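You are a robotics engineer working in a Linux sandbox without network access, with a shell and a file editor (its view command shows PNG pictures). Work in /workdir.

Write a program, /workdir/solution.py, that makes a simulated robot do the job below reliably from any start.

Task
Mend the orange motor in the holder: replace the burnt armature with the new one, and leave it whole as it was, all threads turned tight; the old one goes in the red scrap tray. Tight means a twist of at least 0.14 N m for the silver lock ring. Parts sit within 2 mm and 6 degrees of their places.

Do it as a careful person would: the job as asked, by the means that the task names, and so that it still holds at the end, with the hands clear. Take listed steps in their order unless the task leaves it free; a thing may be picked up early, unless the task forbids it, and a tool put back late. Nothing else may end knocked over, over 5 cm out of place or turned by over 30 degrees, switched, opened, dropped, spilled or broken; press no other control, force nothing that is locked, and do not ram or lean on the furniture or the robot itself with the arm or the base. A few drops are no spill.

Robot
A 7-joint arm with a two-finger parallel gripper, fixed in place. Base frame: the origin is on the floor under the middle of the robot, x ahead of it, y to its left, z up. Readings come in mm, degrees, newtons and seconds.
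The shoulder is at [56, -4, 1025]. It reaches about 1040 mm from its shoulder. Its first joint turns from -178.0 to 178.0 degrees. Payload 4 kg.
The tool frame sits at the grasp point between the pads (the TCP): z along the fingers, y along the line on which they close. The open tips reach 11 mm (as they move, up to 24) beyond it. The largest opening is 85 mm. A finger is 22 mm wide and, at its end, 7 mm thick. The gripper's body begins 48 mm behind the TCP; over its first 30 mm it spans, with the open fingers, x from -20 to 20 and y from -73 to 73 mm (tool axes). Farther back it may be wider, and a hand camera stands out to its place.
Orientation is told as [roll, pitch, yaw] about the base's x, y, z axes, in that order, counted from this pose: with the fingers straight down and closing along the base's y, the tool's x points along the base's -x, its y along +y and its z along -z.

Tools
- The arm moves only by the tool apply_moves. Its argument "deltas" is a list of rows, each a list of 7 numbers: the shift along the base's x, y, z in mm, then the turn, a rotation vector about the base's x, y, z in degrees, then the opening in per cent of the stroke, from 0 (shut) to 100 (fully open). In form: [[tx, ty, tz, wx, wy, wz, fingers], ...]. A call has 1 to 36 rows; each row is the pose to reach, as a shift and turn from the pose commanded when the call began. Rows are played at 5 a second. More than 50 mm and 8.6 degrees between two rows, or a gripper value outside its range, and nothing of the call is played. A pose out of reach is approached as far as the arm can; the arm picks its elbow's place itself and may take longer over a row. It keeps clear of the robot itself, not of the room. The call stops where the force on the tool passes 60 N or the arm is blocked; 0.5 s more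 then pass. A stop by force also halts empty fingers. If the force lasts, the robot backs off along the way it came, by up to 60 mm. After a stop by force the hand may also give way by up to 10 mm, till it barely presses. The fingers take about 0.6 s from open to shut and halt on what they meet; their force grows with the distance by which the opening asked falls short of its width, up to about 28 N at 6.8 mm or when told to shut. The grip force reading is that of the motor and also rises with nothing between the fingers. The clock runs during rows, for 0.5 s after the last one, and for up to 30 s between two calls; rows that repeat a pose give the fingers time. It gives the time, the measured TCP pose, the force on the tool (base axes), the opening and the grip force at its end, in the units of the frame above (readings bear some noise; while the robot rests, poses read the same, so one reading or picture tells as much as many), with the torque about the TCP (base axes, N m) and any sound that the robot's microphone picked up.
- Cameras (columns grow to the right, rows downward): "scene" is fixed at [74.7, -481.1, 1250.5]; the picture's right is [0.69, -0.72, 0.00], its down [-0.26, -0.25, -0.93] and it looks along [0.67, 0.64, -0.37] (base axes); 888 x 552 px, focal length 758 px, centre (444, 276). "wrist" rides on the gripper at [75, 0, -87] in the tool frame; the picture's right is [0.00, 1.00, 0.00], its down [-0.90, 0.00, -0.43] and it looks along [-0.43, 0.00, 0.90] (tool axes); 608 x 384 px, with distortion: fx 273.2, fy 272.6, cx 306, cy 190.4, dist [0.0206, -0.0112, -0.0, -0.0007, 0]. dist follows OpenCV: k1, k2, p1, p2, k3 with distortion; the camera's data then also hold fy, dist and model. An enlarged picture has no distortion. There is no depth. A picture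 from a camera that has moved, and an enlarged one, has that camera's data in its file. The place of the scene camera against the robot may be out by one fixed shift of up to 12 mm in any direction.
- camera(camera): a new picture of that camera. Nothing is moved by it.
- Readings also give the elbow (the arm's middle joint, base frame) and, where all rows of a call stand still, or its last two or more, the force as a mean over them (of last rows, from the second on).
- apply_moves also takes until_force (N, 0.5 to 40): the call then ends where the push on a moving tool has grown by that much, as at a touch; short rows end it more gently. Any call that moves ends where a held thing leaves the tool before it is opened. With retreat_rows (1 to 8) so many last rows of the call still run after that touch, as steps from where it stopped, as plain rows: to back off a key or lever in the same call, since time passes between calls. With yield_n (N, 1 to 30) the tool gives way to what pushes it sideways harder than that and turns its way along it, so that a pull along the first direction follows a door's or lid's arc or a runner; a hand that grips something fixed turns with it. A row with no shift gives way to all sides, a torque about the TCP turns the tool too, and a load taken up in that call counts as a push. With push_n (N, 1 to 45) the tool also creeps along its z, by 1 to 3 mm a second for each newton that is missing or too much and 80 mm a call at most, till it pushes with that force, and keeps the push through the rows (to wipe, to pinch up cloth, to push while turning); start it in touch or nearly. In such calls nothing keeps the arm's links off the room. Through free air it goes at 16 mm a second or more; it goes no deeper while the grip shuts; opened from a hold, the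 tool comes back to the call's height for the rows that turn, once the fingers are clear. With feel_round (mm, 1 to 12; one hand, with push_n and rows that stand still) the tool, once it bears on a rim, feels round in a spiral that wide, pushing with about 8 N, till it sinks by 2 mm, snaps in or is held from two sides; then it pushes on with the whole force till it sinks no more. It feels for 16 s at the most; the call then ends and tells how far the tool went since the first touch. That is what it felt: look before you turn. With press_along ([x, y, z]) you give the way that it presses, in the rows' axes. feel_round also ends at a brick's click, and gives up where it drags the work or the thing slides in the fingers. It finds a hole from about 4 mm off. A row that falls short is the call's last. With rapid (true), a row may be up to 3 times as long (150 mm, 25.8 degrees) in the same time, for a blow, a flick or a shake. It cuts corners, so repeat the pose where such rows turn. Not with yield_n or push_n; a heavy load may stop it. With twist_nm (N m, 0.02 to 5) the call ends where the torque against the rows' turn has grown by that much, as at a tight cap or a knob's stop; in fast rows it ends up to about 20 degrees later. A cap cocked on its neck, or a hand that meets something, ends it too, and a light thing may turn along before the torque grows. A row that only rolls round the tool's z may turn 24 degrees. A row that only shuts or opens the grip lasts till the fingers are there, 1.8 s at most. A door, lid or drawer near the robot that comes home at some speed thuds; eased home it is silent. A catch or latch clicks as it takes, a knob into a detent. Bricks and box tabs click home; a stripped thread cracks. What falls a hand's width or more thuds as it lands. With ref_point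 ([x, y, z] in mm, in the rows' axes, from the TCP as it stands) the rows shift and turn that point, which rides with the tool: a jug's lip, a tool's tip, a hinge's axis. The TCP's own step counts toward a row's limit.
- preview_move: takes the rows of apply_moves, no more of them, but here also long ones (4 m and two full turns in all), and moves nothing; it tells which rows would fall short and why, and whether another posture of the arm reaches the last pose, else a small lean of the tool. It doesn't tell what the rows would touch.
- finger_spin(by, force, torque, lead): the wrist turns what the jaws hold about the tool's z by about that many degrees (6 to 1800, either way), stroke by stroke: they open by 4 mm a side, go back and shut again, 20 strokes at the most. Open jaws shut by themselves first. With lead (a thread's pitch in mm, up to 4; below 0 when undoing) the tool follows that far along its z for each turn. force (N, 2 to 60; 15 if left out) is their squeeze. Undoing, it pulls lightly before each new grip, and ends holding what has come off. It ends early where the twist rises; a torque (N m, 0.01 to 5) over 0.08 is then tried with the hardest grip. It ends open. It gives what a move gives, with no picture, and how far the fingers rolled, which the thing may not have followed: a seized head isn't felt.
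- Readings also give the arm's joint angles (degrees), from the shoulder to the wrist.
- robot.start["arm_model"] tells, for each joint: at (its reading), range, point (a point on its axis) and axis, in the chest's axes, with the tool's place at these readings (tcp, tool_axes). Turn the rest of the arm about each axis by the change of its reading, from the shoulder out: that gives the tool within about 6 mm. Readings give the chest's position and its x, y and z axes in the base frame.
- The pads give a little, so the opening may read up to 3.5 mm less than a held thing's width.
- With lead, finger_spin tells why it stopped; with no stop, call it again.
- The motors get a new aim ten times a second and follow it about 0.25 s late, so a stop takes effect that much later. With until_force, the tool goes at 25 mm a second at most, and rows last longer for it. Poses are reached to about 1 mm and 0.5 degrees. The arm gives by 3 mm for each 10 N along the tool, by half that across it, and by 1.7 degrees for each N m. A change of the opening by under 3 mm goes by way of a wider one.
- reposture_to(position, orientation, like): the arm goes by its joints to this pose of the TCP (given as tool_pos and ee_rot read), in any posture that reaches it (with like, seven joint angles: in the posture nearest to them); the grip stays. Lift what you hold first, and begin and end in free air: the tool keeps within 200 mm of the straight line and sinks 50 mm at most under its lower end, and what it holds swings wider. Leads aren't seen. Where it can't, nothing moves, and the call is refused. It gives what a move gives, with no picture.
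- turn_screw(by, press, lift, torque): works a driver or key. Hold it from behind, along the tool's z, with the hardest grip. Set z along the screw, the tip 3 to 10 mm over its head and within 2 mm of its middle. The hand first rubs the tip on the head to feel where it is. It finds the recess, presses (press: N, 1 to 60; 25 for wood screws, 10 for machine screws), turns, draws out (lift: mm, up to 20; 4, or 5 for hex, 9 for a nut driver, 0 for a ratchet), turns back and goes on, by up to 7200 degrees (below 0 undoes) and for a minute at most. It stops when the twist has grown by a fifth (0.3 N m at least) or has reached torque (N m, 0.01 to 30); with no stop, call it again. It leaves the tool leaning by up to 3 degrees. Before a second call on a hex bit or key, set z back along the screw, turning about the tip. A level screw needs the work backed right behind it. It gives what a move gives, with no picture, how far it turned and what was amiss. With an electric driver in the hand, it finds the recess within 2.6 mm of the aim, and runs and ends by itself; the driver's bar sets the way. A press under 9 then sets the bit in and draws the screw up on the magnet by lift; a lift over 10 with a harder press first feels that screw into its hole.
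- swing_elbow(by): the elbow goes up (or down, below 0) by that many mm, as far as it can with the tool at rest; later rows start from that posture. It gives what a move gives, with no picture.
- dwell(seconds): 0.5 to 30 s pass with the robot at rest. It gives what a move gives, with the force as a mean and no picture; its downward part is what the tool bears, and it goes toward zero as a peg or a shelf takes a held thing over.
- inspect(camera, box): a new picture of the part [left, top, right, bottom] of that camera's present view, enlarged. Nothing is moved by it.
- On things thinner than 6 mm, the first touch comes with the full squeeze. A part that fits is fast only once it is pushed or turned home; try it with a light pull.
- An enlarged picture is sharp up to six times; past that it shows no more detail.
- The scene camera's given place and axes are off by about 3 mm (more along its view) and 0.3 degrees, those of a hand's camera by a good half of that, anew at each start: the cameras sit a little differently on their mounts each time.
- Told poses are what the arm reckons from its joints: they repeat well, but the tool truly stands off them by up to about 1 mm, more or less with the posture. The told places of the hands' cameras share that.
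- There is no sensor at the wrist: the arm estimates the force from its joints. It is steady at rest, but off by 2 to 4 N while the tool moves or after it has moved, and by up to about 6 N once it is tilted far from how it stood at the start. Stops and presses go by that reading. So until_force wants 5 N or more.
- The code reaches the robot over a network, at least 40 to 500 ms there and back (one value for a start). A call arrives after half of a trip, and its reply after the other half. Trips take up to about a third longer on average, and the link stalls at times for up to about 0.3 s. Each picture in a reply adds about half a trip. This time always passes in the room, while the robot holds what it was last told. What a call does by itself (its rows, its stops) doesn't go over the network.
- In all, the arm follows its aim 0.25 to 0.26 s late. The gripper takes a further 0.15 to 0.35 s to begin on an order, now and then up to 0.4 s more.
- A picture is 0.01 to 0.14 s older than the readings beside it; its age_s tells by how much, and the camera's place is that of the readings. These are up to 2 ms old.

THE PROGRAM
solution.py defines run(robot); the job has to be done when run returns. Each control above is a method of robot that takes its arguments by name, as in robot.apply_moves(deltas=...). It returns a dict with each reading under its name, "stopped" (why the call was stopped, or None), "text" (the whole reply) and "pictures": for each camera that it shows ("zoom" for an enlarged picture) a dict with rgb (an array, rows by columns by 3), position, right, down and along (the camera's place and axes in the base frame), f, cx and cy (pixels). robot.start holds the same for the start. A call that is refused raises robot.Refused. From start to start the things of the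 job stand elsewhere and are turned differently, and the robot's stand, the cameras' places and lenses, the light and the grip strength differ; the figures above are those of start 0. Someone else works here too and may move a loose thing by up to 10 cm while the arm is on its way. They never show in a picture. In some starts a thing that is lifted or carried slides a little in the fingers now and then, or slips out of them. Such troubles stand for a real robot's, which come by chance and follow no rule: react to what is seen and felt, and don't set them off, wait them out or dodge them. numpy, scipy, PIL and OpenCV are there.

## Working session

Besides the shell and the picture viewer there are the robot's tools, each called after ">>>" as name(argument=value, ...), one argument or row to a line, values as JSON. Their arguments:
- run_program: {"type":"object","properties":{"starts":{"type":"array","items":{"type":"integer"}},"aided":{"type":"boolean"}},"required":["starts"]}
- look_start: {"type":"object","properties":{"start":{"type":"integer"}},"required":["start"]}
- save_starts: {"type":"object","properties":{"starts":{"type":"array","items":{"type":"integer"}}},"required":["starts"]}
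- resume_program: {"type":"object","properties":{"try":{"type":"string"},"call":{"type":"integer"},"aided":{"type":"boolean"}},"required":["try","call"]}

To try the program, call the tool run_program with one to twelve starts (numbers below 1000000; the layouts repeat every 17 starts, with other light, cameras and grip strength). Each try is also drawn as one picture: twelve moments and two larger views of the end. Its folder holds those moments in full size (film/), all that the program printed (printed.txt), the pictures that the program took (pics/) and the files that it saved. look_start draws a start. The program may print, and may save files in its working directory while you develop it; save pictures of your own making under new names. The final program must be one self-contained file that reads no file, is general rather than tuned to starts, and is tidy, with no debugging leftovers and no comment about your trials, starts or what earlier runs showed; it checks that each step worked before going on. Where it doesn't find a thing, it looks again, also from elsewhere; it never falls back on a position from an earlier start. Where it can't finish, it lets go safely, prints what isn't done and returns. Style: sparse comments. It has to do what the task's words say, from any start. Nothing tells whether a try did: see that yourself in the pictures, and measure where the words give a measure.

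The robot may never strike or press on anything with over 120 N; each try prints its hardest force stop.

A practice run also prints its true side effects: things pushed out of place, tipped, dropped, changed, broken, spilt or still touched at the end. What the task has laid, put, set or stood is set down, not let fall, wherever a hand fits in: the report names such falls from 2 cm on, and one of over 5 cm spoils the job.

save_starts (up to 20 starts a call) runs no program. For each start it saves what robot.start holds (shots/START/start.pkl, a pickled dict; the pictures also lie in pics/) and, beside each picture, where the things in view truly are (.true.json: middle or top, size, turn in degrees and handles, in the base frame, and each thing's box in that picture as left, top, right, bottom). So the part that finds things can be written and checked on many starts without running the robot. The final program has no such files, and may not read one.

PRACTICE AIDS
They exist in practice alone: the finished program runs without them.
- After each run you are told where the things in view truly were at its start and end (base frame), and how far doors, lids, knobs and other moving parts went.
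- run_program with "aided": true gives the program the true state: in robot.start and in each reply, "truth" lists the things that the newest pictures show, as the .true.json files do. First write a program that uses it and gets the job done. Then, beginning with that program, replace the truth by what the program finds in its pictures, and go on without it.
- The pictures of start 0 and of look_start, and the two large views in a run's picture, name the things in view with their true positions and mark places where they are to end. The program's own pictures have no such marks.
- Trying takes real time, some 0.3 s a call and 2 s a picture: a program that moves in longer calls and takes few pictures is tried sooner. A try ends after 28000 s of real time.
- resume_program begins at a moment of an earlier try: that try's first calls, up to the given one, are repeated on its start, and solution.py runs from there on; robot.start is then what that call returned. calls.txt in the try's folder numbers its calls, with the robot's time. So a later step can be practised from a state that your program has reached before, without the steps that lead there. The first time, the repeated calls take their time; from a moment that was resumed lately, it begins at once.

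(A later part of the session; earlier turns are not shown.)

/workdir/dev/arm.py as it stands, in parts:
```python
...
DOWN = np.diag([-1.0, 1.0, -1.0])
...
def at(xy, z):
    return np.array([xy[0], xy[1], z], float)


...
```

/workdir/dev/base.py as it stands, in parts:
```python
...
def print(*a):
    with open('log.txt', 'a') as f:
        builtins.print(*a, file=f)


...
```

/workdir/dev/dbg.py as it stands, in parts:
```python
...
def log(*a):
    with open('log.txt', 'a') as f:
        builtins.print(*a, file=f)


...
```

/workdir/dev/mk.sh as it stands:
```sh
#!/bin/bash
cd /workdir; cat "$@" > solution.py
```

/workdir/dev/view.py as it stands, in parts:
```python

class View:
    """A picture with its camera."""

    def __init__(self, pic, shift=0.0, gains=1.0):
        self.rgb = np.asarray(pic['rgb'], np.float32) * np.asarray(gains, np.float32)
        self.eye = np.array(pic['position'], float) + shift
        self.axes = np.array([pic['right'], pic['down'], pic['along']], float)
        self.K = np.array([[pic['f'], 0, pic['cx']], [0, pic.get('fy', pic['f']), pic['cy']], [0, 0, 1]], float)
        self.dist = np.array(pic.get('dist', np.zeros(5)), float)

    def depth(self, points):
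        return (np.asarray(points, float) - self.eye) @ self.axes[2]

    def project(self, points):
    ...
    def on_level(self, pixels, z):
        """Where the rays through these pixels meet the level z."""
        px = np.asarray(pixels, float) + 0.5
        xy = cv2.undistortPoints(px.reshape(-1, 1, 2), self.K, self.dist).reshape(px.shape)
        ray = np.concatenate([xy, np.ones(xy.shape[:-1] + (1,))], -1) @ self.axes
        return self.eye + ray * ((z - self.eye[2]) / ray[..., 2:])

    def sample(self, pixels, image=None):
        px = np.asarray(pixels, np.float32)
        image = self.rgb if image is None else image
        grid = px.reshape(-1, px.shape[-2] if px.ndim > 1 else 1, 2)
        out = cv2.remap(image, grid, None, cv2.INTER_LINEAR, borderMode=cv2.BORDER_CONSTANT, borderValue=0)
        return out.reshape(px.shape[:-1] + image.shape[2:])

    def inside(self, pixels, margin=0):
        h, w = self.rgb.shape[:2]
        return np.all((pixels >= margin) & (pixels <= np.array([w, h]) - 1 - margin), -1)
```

>>> save_starts(
  starts=[17,18,19,20,21,22,23,24,25,26,27,28,29,30,31,32,33,43,60,77],
)

```text
shots/17: start.pkl, pics/000_scene.true.json, pics/000_wrist.true.json
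shots/18: start.pkl, pics/000_scene.true.json, pics/000_wrist.true.json
shots/19: start.pkl, pics/000_scene.true.json, pics/000_wrist.true.json
shots/20: start.pkl, pics/000_scene.true.json, pics/000_wrist.true.json
shots/21: start.pkl, pics/000_scene.true.json, pics/000_wrist.true.json
shots/22: start.pkl, pics/000_scene.true.json, pics/000_wrist.true.json
shots/23: start.pkl, pics/000_scene.true.json, pics/000_wrist.true.json
shots/24: start.pkl, pics/000_scene.true.json, pics/000_wrist.true.json
shots/25: start.pkl, pics/000_scene.true.json, pics/000_wrist.true.json
shots/26: start.pkl, pics/000_scene.true.json, pics/000_wrist.true.json
shots/27: start.pkl, pics/000_scene.true.json, pics/000_wrist.true.json
shots/28: start.pkl, pics/000_scene.true.json, pics/000_wrist.true.json
shots/29: start.pkl, pics/000_scene.true.json, pics/000_wrist.true.json
shots/30: start.pkl, pics/000_scene.true.json, pics/000_wrist.true.json
shots/31: start.pkl, pics/000_scene.true.json, pics/000_wrist.true.json
shots/32: start.pkl, pics/000_scene.true.json, pics/000_wrist.true.json
shots/33: start.pkl, pics/000_scene.true.json, pics/000_wrist.true.json
shots/43: start.pkl, pics/000_scene.true.json, pics/000_wrist.true.json
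shots/60: start.pkl, pics/000_scene.true.json, pics/000_wrist.true.json
shots/77: start.pkl, pics/000_scene.true.json, pics/000_wrist.true.json
```

View /workdir/v.png

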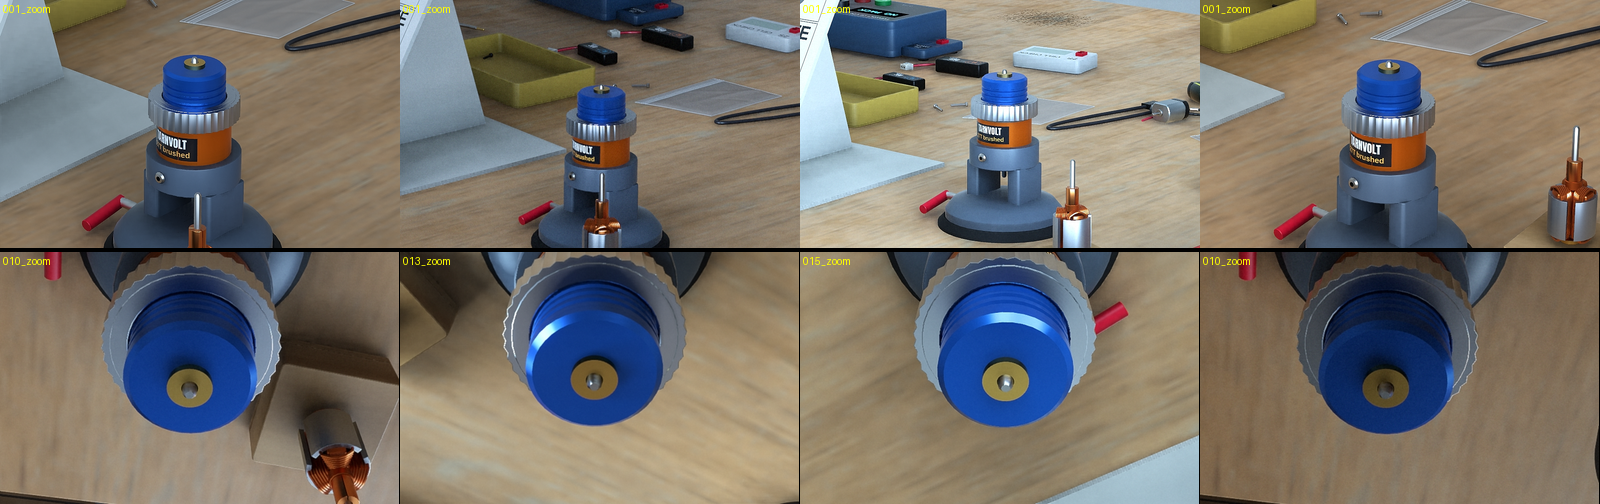

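```bash
cd /workdir; cat > dev/fit.py <<'E'


def blue(c):
    return (c[..., 2] - c[..., 0]) / (c.sum(-1) + 30) > 0.27


def blobs(mask, least=1):
    n, labels, stats, centres = cv2.connectedComponentsWithStats(mask.astype(np.uint8))
    return [(centres[k], stats[k], labels == k) for k in range(1, n) if stats[k, 4] >= least]


class Plan:
    """A view redrawn from straight above, true to scale at the level z."""

    def __init__(self, view, centre, z, half, cell):
        self.cell = cell
        n = int(half / cell)
        self.origin = np.asarray(centre[:2], float) - n * cell
        k = np.arange(2 * n + 1) * cell
        self.xy = np.stack(np.meshgrid(k, k), -1) + self.origin
        self.pixels = view.project(np.dstack([self.xy, np.full(self.xy.shape[:2], z)]))
        self.seen = view.inside(self.pixels)
        self.rgb = view.sample(self.pixels)

    def place(self, cell):
        return self.origin + np.asarray(cell, float) * self.cell


def trace(view, points, outward, reach, contrast):
    """Finds the edge near each model point; gives its pixel, the image normal and its strength."""
    t = np.linspace(-reach, reach, 2 * int(np.ceil(reach / 0.1)) + 1)
    line = view.project(points[:, None] + outward[:, None] * t[:, None])
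    c = gaussian_filter1d(view.sample(line), 1.5, axis=1, order=1, mode='nearest')
    g = np.linalg.norm(c, axis=-1) if contrast is None else -c @ contrast
    g[~view.inside(line, 2)] = 0
    k = np.clip((g * (1 - 0.4 * (t / reach) ** 2)).argmax(1), 1, len(t) - 2)
    i = np.arange(len(k))
    lo, mid, hi = g[i, k - 1], g[i, k], g[i, k + 1]
    sub = np.clip(0.5 * (hi - lo) / np.maximum(2 * mid - lo - hi, 1e-6), -1, 1)
    return points + outward * (t[k] + sub * (t[1] - t[0]))[:, None], mid
E
cat > dev/t_cal.py <<'E'
import pickle,glob,numpy as np,cv2
from scipy.ndimage import gaussian_filter1d
from scipy.optimize import least_squares
exec(open('dev/arm.py').read());exec(open('dev/view.py').read());exec(open('dev/fit.py').read())
def bush(v,c,z):
    p=Plan(v,c,z,12,0.15); m=(p.rgb[...,0]-p.rgb[...,2])>15
    m=cv2.morphologyEx(m.astype(np.uint8),cv2.MORPH_OPEN,np.ones((3,3)))
    b=max(blobs(m),key=lambda b:b[1][4]); c=p.place(b[1][:2]+b[1][2:4]/2); r=5.0
    a=np.linspace(0,2*np.pi,60,endpoint=False); n=np.stack([np.cos(a),np.sin(a),0*a],-1)
    for reach in (1.0,0.5):
        e,g=trace(v,at(c,z)+r*n,n,reach,np.array([1.,0.3,0.]))
        s=least_squares(lambda q:np.linalg.norm(e[:,:2]-q[:2],axis=1)-q[2],[*c,r],loss='soft_l1',f_scale=0.05); c,r=s.x[:2],s.x[2]
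    return c,r,np.std(s.fun)
for d in sorted(glob.glob('runs/012*')):
    T,data=pickle.load(open(d+'/data.pkl','rb'))
    M=np.array(T['blue end bell']['centre'])[:2]
    obs=[]
    for tag,ar,r in data[2:]:
        v=View(r['pictures']['zoom']); c,rad,sd=bush(v,M,862.5)
        R=Rot.from_euler('xyz',ar['ee_rot'],degrees=True).as_matrix()@DOWN
        obs.append((v,c,rad,R)); 
    def res(q):
        out=[]
        for v,c,rad,R in obs:
            eye=v.eye+R@np.array([q[2],q[3],q[4]]); ray=at(c,862.5)-v.eye; k=(862.5-eye[2])/ray[2]
            out+=list((eye+k*ray)[:2]-q[:2])
        return out
    s=least_squares(res,[*M,0,0,0])
    print(d,'err',np.round(s.x[:2]-M,2),'off',np.round(s.x[2:],2),'res',np.round(s.fun,2),'rad',[round(o[2]*(862.5-(o[0].eye+o[3]@s.x[2:])[2])/(862.5-o[0].eye[2]),3) for o in obs],[round(o[2],3) for o in obs],round(sd,3))
E
python3 dev/t_cal.py | sed 's/np.float64//g'
```

```text
runs/012_start0 err [1.2  1.48] off [ 2.27  0.09 -0.75] res [-1.17  1.43 -0.38  1.27  3.1  -0.   -1.56 -2.69] rad [(5.013), (4.987), (5.368), (4.985)] [(4.99), (4.953), (5.332), (4.951)] 0.011
runs/012_start12 err [-1.56  0.84] off [-16.55  -0.39  29.84] res [-0.03 -0.05  0.03 -0.31 -0.31  0.18  0.31  0.18] rad [(4.127), (3.527), (3.563), (3.469)] [(5.043), (4.843), (4.899), (4.759)] 0.323
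runs/012_start13 err [1.81 2.02] off [-7.57 -0.22 16.81] res [ 0.73 -1.11  0.54  0.93 -0.79 -1.01 -0.48  1.19] rad [(4.478), (4.065), (4.311), (4.283)] [(4.988), (4.8), (5.093), (5.056)] 0.299
runs/012_start15 err [1.77 4.2 ] off [ 0.01 -1.41  6.4 ] res [-0.71  0.94  1.18  1.34  1.74 -1.54 -2.21 -0.74] rad [(4.807), (4.692), (4.87), (4.507)] [(5.001), (4.981), (5.172), (4.788)] 0.304
runs/012_start4 err [ 0.74 -0.08] off [-0.09  1.3   0.21] res [ 0.07  0.08 -0.03 -0.06 -0.01 -0.04 -0.03  0.03] rad [(5.068), (5.061), (5.063), (5.062)] [(5.075), (5.07), (5.073), (5.072)] 0.012
runs/012_start5 err [-2.12  0.51] off [ 7.89  0.34 -3.14] res [-0.18 -0.13  1.28 -0.14 -0.78 -0.82 -0.32  1.08] rad [(5.34), (4.887), (5.125), (5.204)] [(5.24), (4.751), (4.983), (5.057)] 0.339
```

```bash
cd /workdir; python3 - <<'E'
s=open('dev/t_cal.py').read()
s=s.replace("p=Plan(v,c,z,12,0.15)","p=Plan(v,c,z,16,0.15)").replace("b=max(blobs(m),key=lambda b:b[1][4]);","b=min(blobs(m,500),key=lambda b:np.abs(b[1][2:4]*0.15-10).sum());")
open('dev/t_cal.py','w').write(s)
E
python3 dev/t_cal.py | sed 's/np.float64//g'
```

```text
runs/012_start0 err [-1.13  1.18] off [ 2.29  1.63 -3.9 ] res [-0.    0.04  0.06 -0.2  -0.17  0.02  0.1   0.13] rad [(5.108), (5.13), (5.116), (5.126)] [(4.99), (4.953), (4.941), (4.951)] 0.011
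runs/012_start12 err [ 0.12 -0.32] off [-0.31  0.98 -2.7 ] res [ 0.    0.09  0.09  0.1   0.12 -0.17 -0.21 -0.02] rad [(5.126), (5.148), (5.154), (5.137)] [(5.043), (5.025), (5.029), (5.015)] 0.014
runs/012_start13 err [0.37 0.21] off [-1.66 -1.26 -1.16] res [ 0.1  -0.11  0.01  0.2   0.02 -0.14 -0.13  0.05] rad [(5.024), (5.004), (5.011), (5.009)] [(4.988), (4.952), (4.959), (4.957)] 0.011
runs/012_start15 err [-0.93  0.16] off [ 1.29  3.41 -2.36] res [ 0.   -0.06 -0.07  0.14  0.1   0.02 -0.04 -0.1 ] rad [(5.073), (5.088), (5.086), (5.084)] [(5.001), (4.981), (4.978), (4.977)] 0.008
runs/012_start4 err [ 0.74 -0.08] off [-0.09  1.3   0.21] res [ 0.07  0.08 -0.03 -0.06 -0.01 -0.04 -0.03  0.03] rad [(5.068), (5.061), (5.063), (5.062)] [(5.075), (5.07), (5.073), (5.072)] 0.012
runs/012_start5 err [0.84 0.59] off [-0.44 -0.14 -3.96] res [ 0.   -0.1   0.04  0.23  0.09 -0.1  -0.14 -0.03] rad [(5.118), (5.136), (5.15), (5.133)] [(4.998), (4.957), (4.97), (4.954)] 0.011
```

```bash
cd /workdir
cat > dev/head.py <<'E'
"""Replaces the armature of the brushed motor in the holder."""
from dataclasses import dataclass

import cv2
import numpy as np
from scipy.ndimage import gaussian_filter1d
from scipy.optimize import least_squares
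from scipy.spatial.transform import Rotation as Rot

UP = np.array([0.0, 0.0, 1.0])
DOWN = np.diag([-1.0, 1.0, -1.0])
SHOULDER = np.array([56.0, -4.0, 1025.0])
WRIST_TO_TCP, WRIST_REACH = 309.5, 726.0
EYE = np.array([75.0, 0.0, -87.0])
EYE_AXES = np.array([[0.0, 1.0, 0.0], [-0.9026, 0.0, -0.4304], [-0.4304, 0.0, 0.9026]])
USUAL_BENCH = 760.0
WOOD = np.array([170.0, 140.0, 105.0])

# Heights above the bench, in mm.
CAN_RIM, BUSH_TOP, SHAFT_TOP, BLOCK_FOOT, TRAY_FLOOR, TRAY_RIM = 80.0, 102.5, 105.3, 6.0, 4.0, 24.0


class Trouble(Exception):
    pass
E
cat > dev/arm.py <<'E'


def wrap(a, period=360.0):
    return (a + period / 2) % period - period / 2


def at(xy, z):
    return np.array([xy[0], xy[1], z], float)


def heading(degrees):
    return np.array([np.cos(np.radians(degrees)), np.sin(np.radians(degrees))])


def bearing(v):
    return np.degrees(np.arctan2(v[1], v[0]))


def gap(a, b):
    return float(np.hypot(a[0] - b[0], a[1] - b[1]))


def outward_yaw(xy):
    """The yaw that puts the hand's camera on the side away from the robot."""
    return bearing(np.asarray(xy[:2]) - SHOULDER[:2]) + 180


def posture(yaw, lean=0.0):
    """Tool axes for a yaw; a positive lean swings the fingers toward the camera's side."""
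    return Rot.from_euler('z', yaw, degrees=True).as_matrix() @ DOWN @ Rot.from_euler('y', lean, degrees=True).as_matrix()


def tip_reach(opening):
    """How far the finger tips stand beyond the TCP."""
    return np.sqrt(57.14 ** 2 - (opening / 2 - 4.93) ** 2) - 33.0


def in_reach(pos, yaw, lean):
    return np.linalg.norm(pos - WRIST_TO_TCP * posture(yaw, lean)[:, 2] - SHOULDER) < WRIST_REACH


def hand_outline(opening):
    """Points on the outside of the hand and its camera, in the tool frame."""
    t, h = tip_reach(opening), opening / 2
    side = [(11, h, t), (11, h + 8, t), (11, h + 14, t - 6), (11, h + 15, t - 36), (15, h + 30, t - 45),
            (18, h + 33, t - 58), (20, 25, -48), (20, 72, -72), (38, 25, -75), (60, 20, -110)]
    points = [(sx * x, sy * y, z) for x, y, z in side for sx in (-1, 0, 1) for sy in (-1, 1)]
    return np.array(points + [(x, y, z) for x, z in ((55, -90), (75, -83), (96, -76), (106, -98)) for y in (-23, 0, 23)], float)


class Arm:
    """Absolute moves on top of the robot's relative rows."""

    def __init__(self, robot):
        self.robot = robot
        self.read(robot.start)
        self.grip = min(100.0, self.width / 0.85)
        self.forget_aim()

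    def read(self, reply):
        self.r = reply
        self.pos = np.array(reply['tool_pos'], float)
        self.R = Rot.from_euler('xyz', reply['ee_rot'], degrees=True).as_matrix() @ DOWN
        self.width = reply['width']
        self.last_joint = reply['joint angles'][6]
        return reply['stopped'] or ''

    def forget_aim(self):
        self.aim, self.aim_R, self.samples = self.pos.copy(), self.R.copy(), 1

    @property
    def yaw(self):
        return np.degrees(np.arctan2(-self.aim_R[0, 1], self.aim_R[1, 1]))

    @property
    def lean(self):
        return np.degrees(np.arctan2(self.aim_R[2, 0], -self.aim_R[2, 2]))

    def play(self, poses, settled=False, **options):
        """Plays (position, axes) rows and keeps track of the commanded pose; gives why it stopped."""
        rows = [[*map(float, p - self.aim), *map(float, Rot.from_matrix(R @ self.aim_R.T).as_rotvec(degrees=True)), float(self.grip)]
                for p, R in poses]
        stopped = self.read(self.robot.apply_moves(deltas=rows, **options))
        way = poses[-1][0] - self.aim
        if "row's line" in stopped and np.linalg.norm(way) > 1 and np.allclose(poses[-1][1], self.aim_R, atol=0.02):
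            self.aim = self.aim + way * (way @ (self.pos - self.aim)) / (way @ way)
        elif stopped and 'out of reach' not in stopped or 'push_n' in options:
            self.forget_aim()
        else:
            self.aim, self.aim_R = poses[-1][0].copy(), poses[-1][1].copy()
            if settled and not stopped:
                # The joints stick a little, so the commanded pose is averaged from many readings.
                self.samples = 1 if np.linalg.norm(self.pos - self.aim) > 2.5 else min(self.samples + 1, 8)
                self.aim += (self.pos - self.aim) / self.samples
                self.aim_R = Rot.from_rotvec(Rot.from_matrix(self.R @ self.aim_R.T).as_rotvec() / self.samples).as_matrix() @ self.aim_R
        return stopped

    def turn_to(self, yaw, pos):
        """The turn about the vertical to this yaw that leaves the last joint nearest its middle."""
        swing = wrap(outward_yaw(pos) - outward_yaw(self.pos))
        d = wrap(yaw - self.yaw)
        return min((d - 360, d, d + 360), key=lambda t: abs(self.last_joint + t - swing))

    def go(self, pos, yaw=None, lean=None, opening=None, step=30.0, hold=2, **options):
        pos = np.asarray(pos, float)
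        if opening is not None:
            self.grip = float(np.clip(opening / 0.85, 0, 100))
        lean = self.lean if lean is None else lean
        yaw0, start = self.yaw, self.aim.copy()
        turn = 0.0 if yaw is None else self.turn_to(yaw, pos)
        rest = Rot.from_matrix(posture(yaw0, lean).T @ self.aim_R).as_rotvec()
        angle = abs(turn) + np.degrees(np.linalg.norm(rest))
        n = int(max(1, np.ceil(np.linalg.norm(pos - start) / step), np.ceil(angle / 7.5)))
        poses = [(start + (pos - start) * k / n,
                  posture(yaw0 + turn * k / n, lean) @ Rot.from_rotvec(rest * (1 - k / n)).as_matrix()) for k in range(1, n + 1)]
        batch = 22 if angle > 165 else 36 - hold
        for k in range(0, n, batch):
            last = k + batch >= n
            stopped = self.play(poses[k:k + batch] + poses[-1:] * (hold * last), last and hold > 0, **options)
            if stopped:
                break
        return stopped

    def jaws(self, opening):
        self.grip = float(np.clip(opening / 0.85, 0, 100))
        return self.play([(self.aim, self.aim_R)] * 3)

    def spin(self, **options):
        stopped = self.read(self.robot.finger_spin(**options))
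        self.forget_aim()
        return stopped
E
python3 - <<'E'
s=open('dev/view.py').read()
s=s.replace('''    def __init__(self, pic, shift=0.0, gains=1.0):
        self.rgb = np.asarray(pic['rgb'], np.float32) * np.asarray(gains, np.float32)
        self.eye = np.array(pic['position'], float) + shift
        self.axes = np.array([pic['right'], pic['down'], pic['along']], float)
''','''    def __init__(self, pic, mount=np.zeros(6), gains=1.0):
        self.pic = pic
        self.rgb = np.asarray(pic['rgb'], np.float32) * np.asarray(gains, np.float32)
        self.eye, self.axes = remount(pic, mount)
''').replace('''class View:''','''def remount(pic, mount):
    """The camera's place and axes, corrected by a shift along the tool's axes and a turn about its own."""
    axes = np.array([pic['right'], pic['down'], pic['along']], float)
    return pic['position'] + axes.T @ EYE_AXES @ mount[:3], Rot.from_rotvec(mount[3:], degrees=True).as_matrix() @ axes


class View:''')
open('dev/view.py','w').write(s)
s=open('dev/fit.py').read()
i=s.index('def blue(c)'); j=s.index('def blobs')
s=s[:i]+'''def hues(rgb):
    green = rgb[..., 1] + 5
    return np.log((rgb[..., 0] + 5) / green), np.log((rgb[..., 2] + 5) / green)


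def coloured(rgb, name, light=WOOD[1]):
    """Which pixels have the named colour; light is the green value of the bench in this picture."""
    r, b = hues(rgb)
    level = rgb[..., 1] / light
    return {'blue': lambda: (b > 0.45) & (r < -0.2),
            'green': lambda: (r < -0.3) & (b < -0.05),
            'red': lambda: (r > 0.7) & (b > -0.3),
            'copper': lambda: (r > 0.5) & (b < -0.5),
            'brass': lambda: (r > 0.0) & (r < 0.45) & (b < -0.55),
            'pale': lambda: (np.abs(r) < 0.12) & (b > -0.17) & (b < 0.25) & (level > 0.55),
            'dark': lambda: (rgb.max(-1) < 0.45 * light) & (np.abs(r) < 0.45),
            'wood': lambda: (np.abs(r - 0.2) < 0.1) & (np.abs(b + 0.3) < 0.14) & (level > 0.62)}[name]()


def spread(mask, cells):
    return cv2.dilate(mask.astype(np.uint8), cv2.getStructuringElement(cv2.MORPH_ELLIPSE, (2 * cells + 1,) * 2)) > 0


def shrink(mask, cells):
    return ~spread(~mask, cells)


'''+s[j:]
open('dev/fit.py','w').write(s)
E
cat > dev/t_scene.py <<'E'
import pickle,glob,json
for f in ('head','arm','view','fit'): exec(open(f'dev/{f}.py').read())
def motor_guesses(view):
    found = []
    for centre, stats, _ in blobs(coloured(view.rgb, 'blue'), 12):
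        p = view.on_level(centre, USUAL_BENCH + 93)
        if view.depth(p) < 200 or gap(p, SHOULDER) > 850:
            continue
        size = stats[2] * view.depth(p) / view.K[0, 0] / 30
        front = (view.eye - p)[:2] / gap(view.eye, p)
        can = [at(p[:2] + 17.5 * heading(bearing(front) + a), USUAL_BENCH + h) for a in range(-70, 71, 10) for h in range(56, 72, 3)]
        orange = coloured(view.sample(view.project(can)), 'copper').mean()
        found.append((min(orange, 0.3) - abs(np.log(size)), p[:2], size, orange))
    return sorted(found, key=lambda f: -f[0])
for d in sorted(glob.glob('shots/*'),key=lambda s:int(s[6:])):
    s=pickle.load(open(d+'/start.pkl','rb')); t=json.load(open(d+'/pics/000_scene.true.json'))['things']
    M=[x['centre'] for x in t if 'bell' in x['name']][0]
    g=motor_guesses(View(s['pictures']['scene']))
    print(d[6:],' | '.join(f"{x[0]:.2f} e{gap(x[1],M):.0f} s{x[2]:.2f} o{x[3]:.2f}" for x in g[:2]))
E
python3 dev/t_scene.py | paste - -
```

```text
0 0.23 e5 s0.94 o0.30 | -0.29 e287 s0.75 o0.00	1 0.29 e7 s0.99 o0.31 | -0.39 e307 s0.68 o0.00
2 0.26 e20 s0.96 o0.36 | -0.46 e161 s0.63 o0.00	3 0.22 e11 s0.93 o0.40 | -0.52 e168 s0.60 o0.00
4 0.28 e6 s1.02 o0.62 | -0.10 e320 s1.10 o0.00	5 0.24 e36 s0.95 o0.31 | -0.00 e206 s1.00 o0.00
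6 0.25 e16 s0.95 o0.66 | -0.02 e1047 s1.02 o0.00	7 0.18 e8 s0.96 o0.22 | -0.56 e330 s0.57 o0.00
8 0.29 e5 s0.99 o0.62 | -0.14 e910 s0.87 o0.00	9 0.16 e65 s0.87 o0.39
10 0.27 e5 s0.97 o0.62 | -0.10 e1145 s0.90 o0.00	11 0.27 e14 s1.02 o0.29 | -0.43 e346 s0.65 o0.00
12 0.25 e17 s0.95 o0.31 | -0.03 e288 s1.03 o0.00	13 0.18 e20 s0.96 o0.22 | -0.01 e213 s1.01 o0.00
14 0.28 e13 s1.02 o0.63 | -0.27 e1088 s1.31 o0.00	15 0.26 e7 s0.96 o0.36 | -0.40 e356 s0.67 o0.00
16 0.22 e14 s0.92 o0.34 | -0.32 e240 s0.73 o0.00	17 0.28 e16 s0.98 o0.36 | -0.56 e142 s0.57 o0.00
18 0.30 e21 s1.00 o0.36 | -0.28 e271 s1.33 o0.00	19 0.28 e6 s1.02 o0.38 | -0.51 e311 s0.60 o0.00
20 0.26 e3 s0.96 o0.30 | -0.63 e161 s0.53 o0.00	21 0.27 e5 s0.97 o0.59 | -0.27 e979 s0.76 o0.00
22 0.28 e3 s0.98 o0.34 | -0.41 e279 s0.66 o0.00	23 0.01 e1 s1.09 o0.10 | -1.05 e208 s0.35 o0.00
24 0.26 e37 s0.96 o0.38 | -1.89 e1178 s6.61 o0.00	25 0.09 e36 s0.81 o0.38 | -1.86 e1054 s6.45 o0.00
26 0.24 e20 s0.94 o0.39 | -0.38 e295 s1.47 o0.00	27 0.22 e3 s0.92 o0.58 | -0.18 e1009 s1.19 o0.00
28 0.22 e21 s0.95 o0.27 | -0.03 e297 s1.03 o0.00	29 0.22 e18 s0.92 o0.34 | -0.54 e174 s0.58 o0.00
30 0.24 e9 s1.04 o0.28 | -0.42 e180 s0.66 o0.00	31 0.28 e9 s1.02 o0.64 | -0.19 e1044 s0.82 o0.00
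32 0.24 e16 s0.94 o0.38 | -0.37 e337 s0.69 o0.00	33 0.27 e25 s0.97 o0.32 | -0.10 e308 s0.90 o0.00
43 0.28 e24 s0.98 o0.31 | -0.56 e176 s0.57 o0.00	60 0.29 e6 s0.99 o0.30 | -0.43 e354 s0.65 o0.00
77 0.23 e5 s0.93 o0.34 | -0.48 e180 s0.62 o0.00	
```

```bash
cd /workdir; cat > dev/parts.py <<'E'


@dataclass(frozen=True)
class Part:
    name: str
    radius: float
    height: float
    seat: float      # its foot above the bench when it sits in the motor
    width: float     # between the pads
    tips: float      # the finger tips above its foot
    colour: str


RING = Part('lock ring', 22.0, 10.4, 75.0, 44.2, 1.8, 'pale')
BELL = Part('end bell', 17.5, 22.5, 80.0, 30.1, 5.0, 'blue')
SPACER = Part('spacer', 6.0, 8.0, 88.0, 12.2, 1.5, 'pale')
PLATE = Part('brush plate', 15.0, 10.3, 77.4, 22.7, 4.0, 'green')
BURNT = Part('burnt armature', 11.5, 73.3, 32.0, 7.7, 49.5, 'dark')
NEW = Part('new armature', 11.5, 73.3, 32.0, 7.7, 49.5, 'copper')
E
cat > dev/bench.py <<'E'


def motor_guesses(view):
    """Places where the scene picture shows a bell-sized blue patch, those with orange under them first."""
    found = []
    for centre, box, _ in blobs(coloured(view.rgb, 'blue'), 12):
        p = view.on_level(centre, USUAL_BENCH + 93)
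        size = box[2] * view.depth(p) / view.K[0, 0] / 30
        if view.depth(p) > 200 and 300 < gap(p, SHOULDER) < 850 and 0.5 < size < 2:
            front = bearing(view.eye - p)
            can = [at(p[:2] + 17.5 * heading(front + a), USUAL_BENCH + h) for a in range(-70, 71, 10) for h in range(56, 72, 3)]
            r, b = hues(view.sample(view.project(can)))
            found.append((2 * min(np.mean(r - b > 0.9), 0.3) - abs(np.log(size)), p[:2]))
    return [xy for score, xy in sorted(found, key=lambda f: -f[0])]


def bells_from_above(view):
    """Pixels of the round, bell-sized blue patches."""
    out = []
    for centre, box, mask in blobs(spread(coloured(view.rgb, 'blue'), 1), 60):
        size = box[2:4] * view.depth(view.on_level(centre, USUAL_BENCH + 98)) / view.K[0, 0]
        if np.all((size > 24) & (size < 48)):
            out.append(box[:2] + (box[2:4] - 1) / 2)
    return out


def wood_colour(view, centre, z):
    plan = Plan(view, centre, z, 200, 4.0)
    rgb = plan.rgb[plan.seen & (plan.pixels[..., 1] < 225)]
    r, b = hues(rgb)
    rgb = rgb[(r > 0.02) & (r < 0.4) & (b < -0.08) & (b > -0.55)]
    if len(rgb) < 200:
        raise Trouble('the bench top is not to be seen')
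    return np.median(rgb[rgb[:, 1] > np.percentile(rgb[:, 1], 30)], axis=0)


def find_tray(view, centre, bench):
    """The middle of the red tray and the heading of its long side."""
    plan = Plan(view, centre, bench + TRAY_RIM, 450, 1.5)
    for _, _, mask in blobs(shrink(spread(coloured(plan.rgb, 'red') & plan.seen, 2), 2), 2500):
        middle, (a, b), angle = cv2.minAreaRect(np.argwhere(shrink(mask, 2))[:, ::-1].astype(np.float32))
        long, short = (max(a, b) + 5) * plan.cell, (min(a, b) + 5) * plan.cell
        if abs(long - 135) < 16 and abs(short - 100) < 16:
            return plan.place(middle), angle + 90 * (b > a)
    return None


class BenchMap:
    """How far each place on the bench is from clutter, and from the tall leaflet."""

    def __init__(self, views, centre, bench, known):
        self.bench = bench
        plans = [Plan(v, centre, bench, 420, 2.0) for v in views]
        self.plan = plans[0]
        wood, white = False, True
        for view, p in zip(views, plans):
            seen, light = p.seen & (p.pixels[..., 1] < 225), wood_colour(view, centre, bench)[1]
            rgb = cv2.blur(p.rgb, (2, 2))
            wood = wood | coloured(rgb, 'wood', light) & seen
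            white = white & (coloured(rgb, 'pale', light) | ~seen)
        self.wood = shrink(spread(wood, 1), 1)
        top = np.zeros(wood.shape, np.uint8)
        biggest = max(blobs(shrink(self.wood, 3)), key=lambda b: b[1][4])[2]
        cv2.fillConvexPoly(top, cv2.convexHull(np.argwhere(biggest)[:, ::-1].astype(np.int32)), 1)
        self.top = spread(top, 3)
        self.wood &= self.top
        tall = spread(shrink(white & ~self.wood & self.top & self.plan.seen, 5), 6)
        clutter = self.top & ~self.wood
        for xy, radius in known:
            clutter &= np.linalg.norm(self.plan.xy - xy, axis=-1) > radius
        self.clutter, self.tall, self.edge = (self.distances(m) for m in (spread(shrink(clutter, 1), 1), tall, ~self.top))

    def distances(self, mask):
        return np.minimum(cv2.distanceTransform((~mask).astype(np.uint8), cv2.DIST_L2, 5), 500) * self.plan.cell

    def look_up(self, table, xy):
        k = np.clip(np.round((np.asarray(xy)[..., :2] - self.plan.origin) / self.plan.cell).astype(int), 0, len(table) - 1)
        return table[k[..., 1], k[..., 0]]

    def room(self, points, posts):
        """The least distance of these points from all that stands on the bench; posts are (xy, radius, height)."""
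        height = points[..., 2] - self.bench
        room = np.minimum(np.maximum(self.look_up(self.clutter, points), height - 28), np.maximum(self.look_up(self.tall, points), height - 275))
        for xy, radius, top in posts:
            room = np.minimum(room, np.maximum(np.linalg.norm(points[..., :2] - xy, axis=-1) - radius, height - top))
        return room.min(-1)
E
cat > dev/t_map.py <<'E'
import pickle,glob,json,time
for f in ('head','arm','view','fit','parts','bench'): exec(open(f'dev/{f}.py').read())
out=[]
for d in sorted(glob.glob('runs/012*')):
    T,data=pickle.load(open(d+'/data.pkl','rb'))
    M=np.array(T['blue end bell']['centre'])[:2]; N=np.array(T['new armature']['centre'])[:2]
    pic=data[1][2]['pictures']['wrist']
    v=View(pic); print([np.round(v.on_level(b,858)[:2]-M,1) for b in bells_from_above(v)])
    w=wood_colour(v,M,760); v=View(pic,gains=WOOD/w)
    t=time.time(); m=BenchMap([v],M,760,[]); print(d,w,find_tray(v,M,760),T.get('red scrap tray',{}).get('centre'),round(time.time()-t,2))
    im=m.plan.rgb.clip(0,255).astype(np.uint8).copy()
    im[m.wood]=im[m.wood]*0.6+np.array([0,100,0]); im[m.tall==0]=(255,0,255); im[~m.top]//=2
    out.append(im[::-1])
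from PIL import Image
Image.fromarray(np.vstack([np.hstack(out[:3]),np.hstack(out[3:])])).save('v.png')
E
python3 dev/t_map.py
```

```text
[array([-5.3,  1.8])]
runs/012_start0 [122.7583  105.63574  86.03516] (array([ 706.87739563, -121.57077026]), 87.51044464111328) [710.0, -130.0, 772.0] 0.18
[array([-1.5,  1.3])]
runs/012_start12 [174.07568 157.34814 126.15869] (array([ 611.70309448, -223.53196716]), 87.39744567871094) [610.0, -230.0, 772.0] 0.11
[array([ 0.9, -1.6])]
runs/012_start13 [191.63672 175.33398 142.42578] (array([697.18792725, 307.31910706]), 131.98721313476562) None 0.09
[array([-5.6,  2.7])]
runs/012_start15 [130.81836 108.53711  82.42969] (array([ 706.72193909, -120.56108093]), 87.1375961303711) [710.0, -130.0, 772.0] 0.09
[array([0.1, 2.1])]
runs/012_start4 [149.71875 135.98438 113.08984] (array([ 344.89232635, -589.31938171]), 41.76029968261719) None 0.08
[array([ 0.3, -0.6])]
runs/012_start5 [159.04297 137.58691 110.     ] (array([ 561.64431763, -174.82473755]), 87.39744567871094) None 0.09
```

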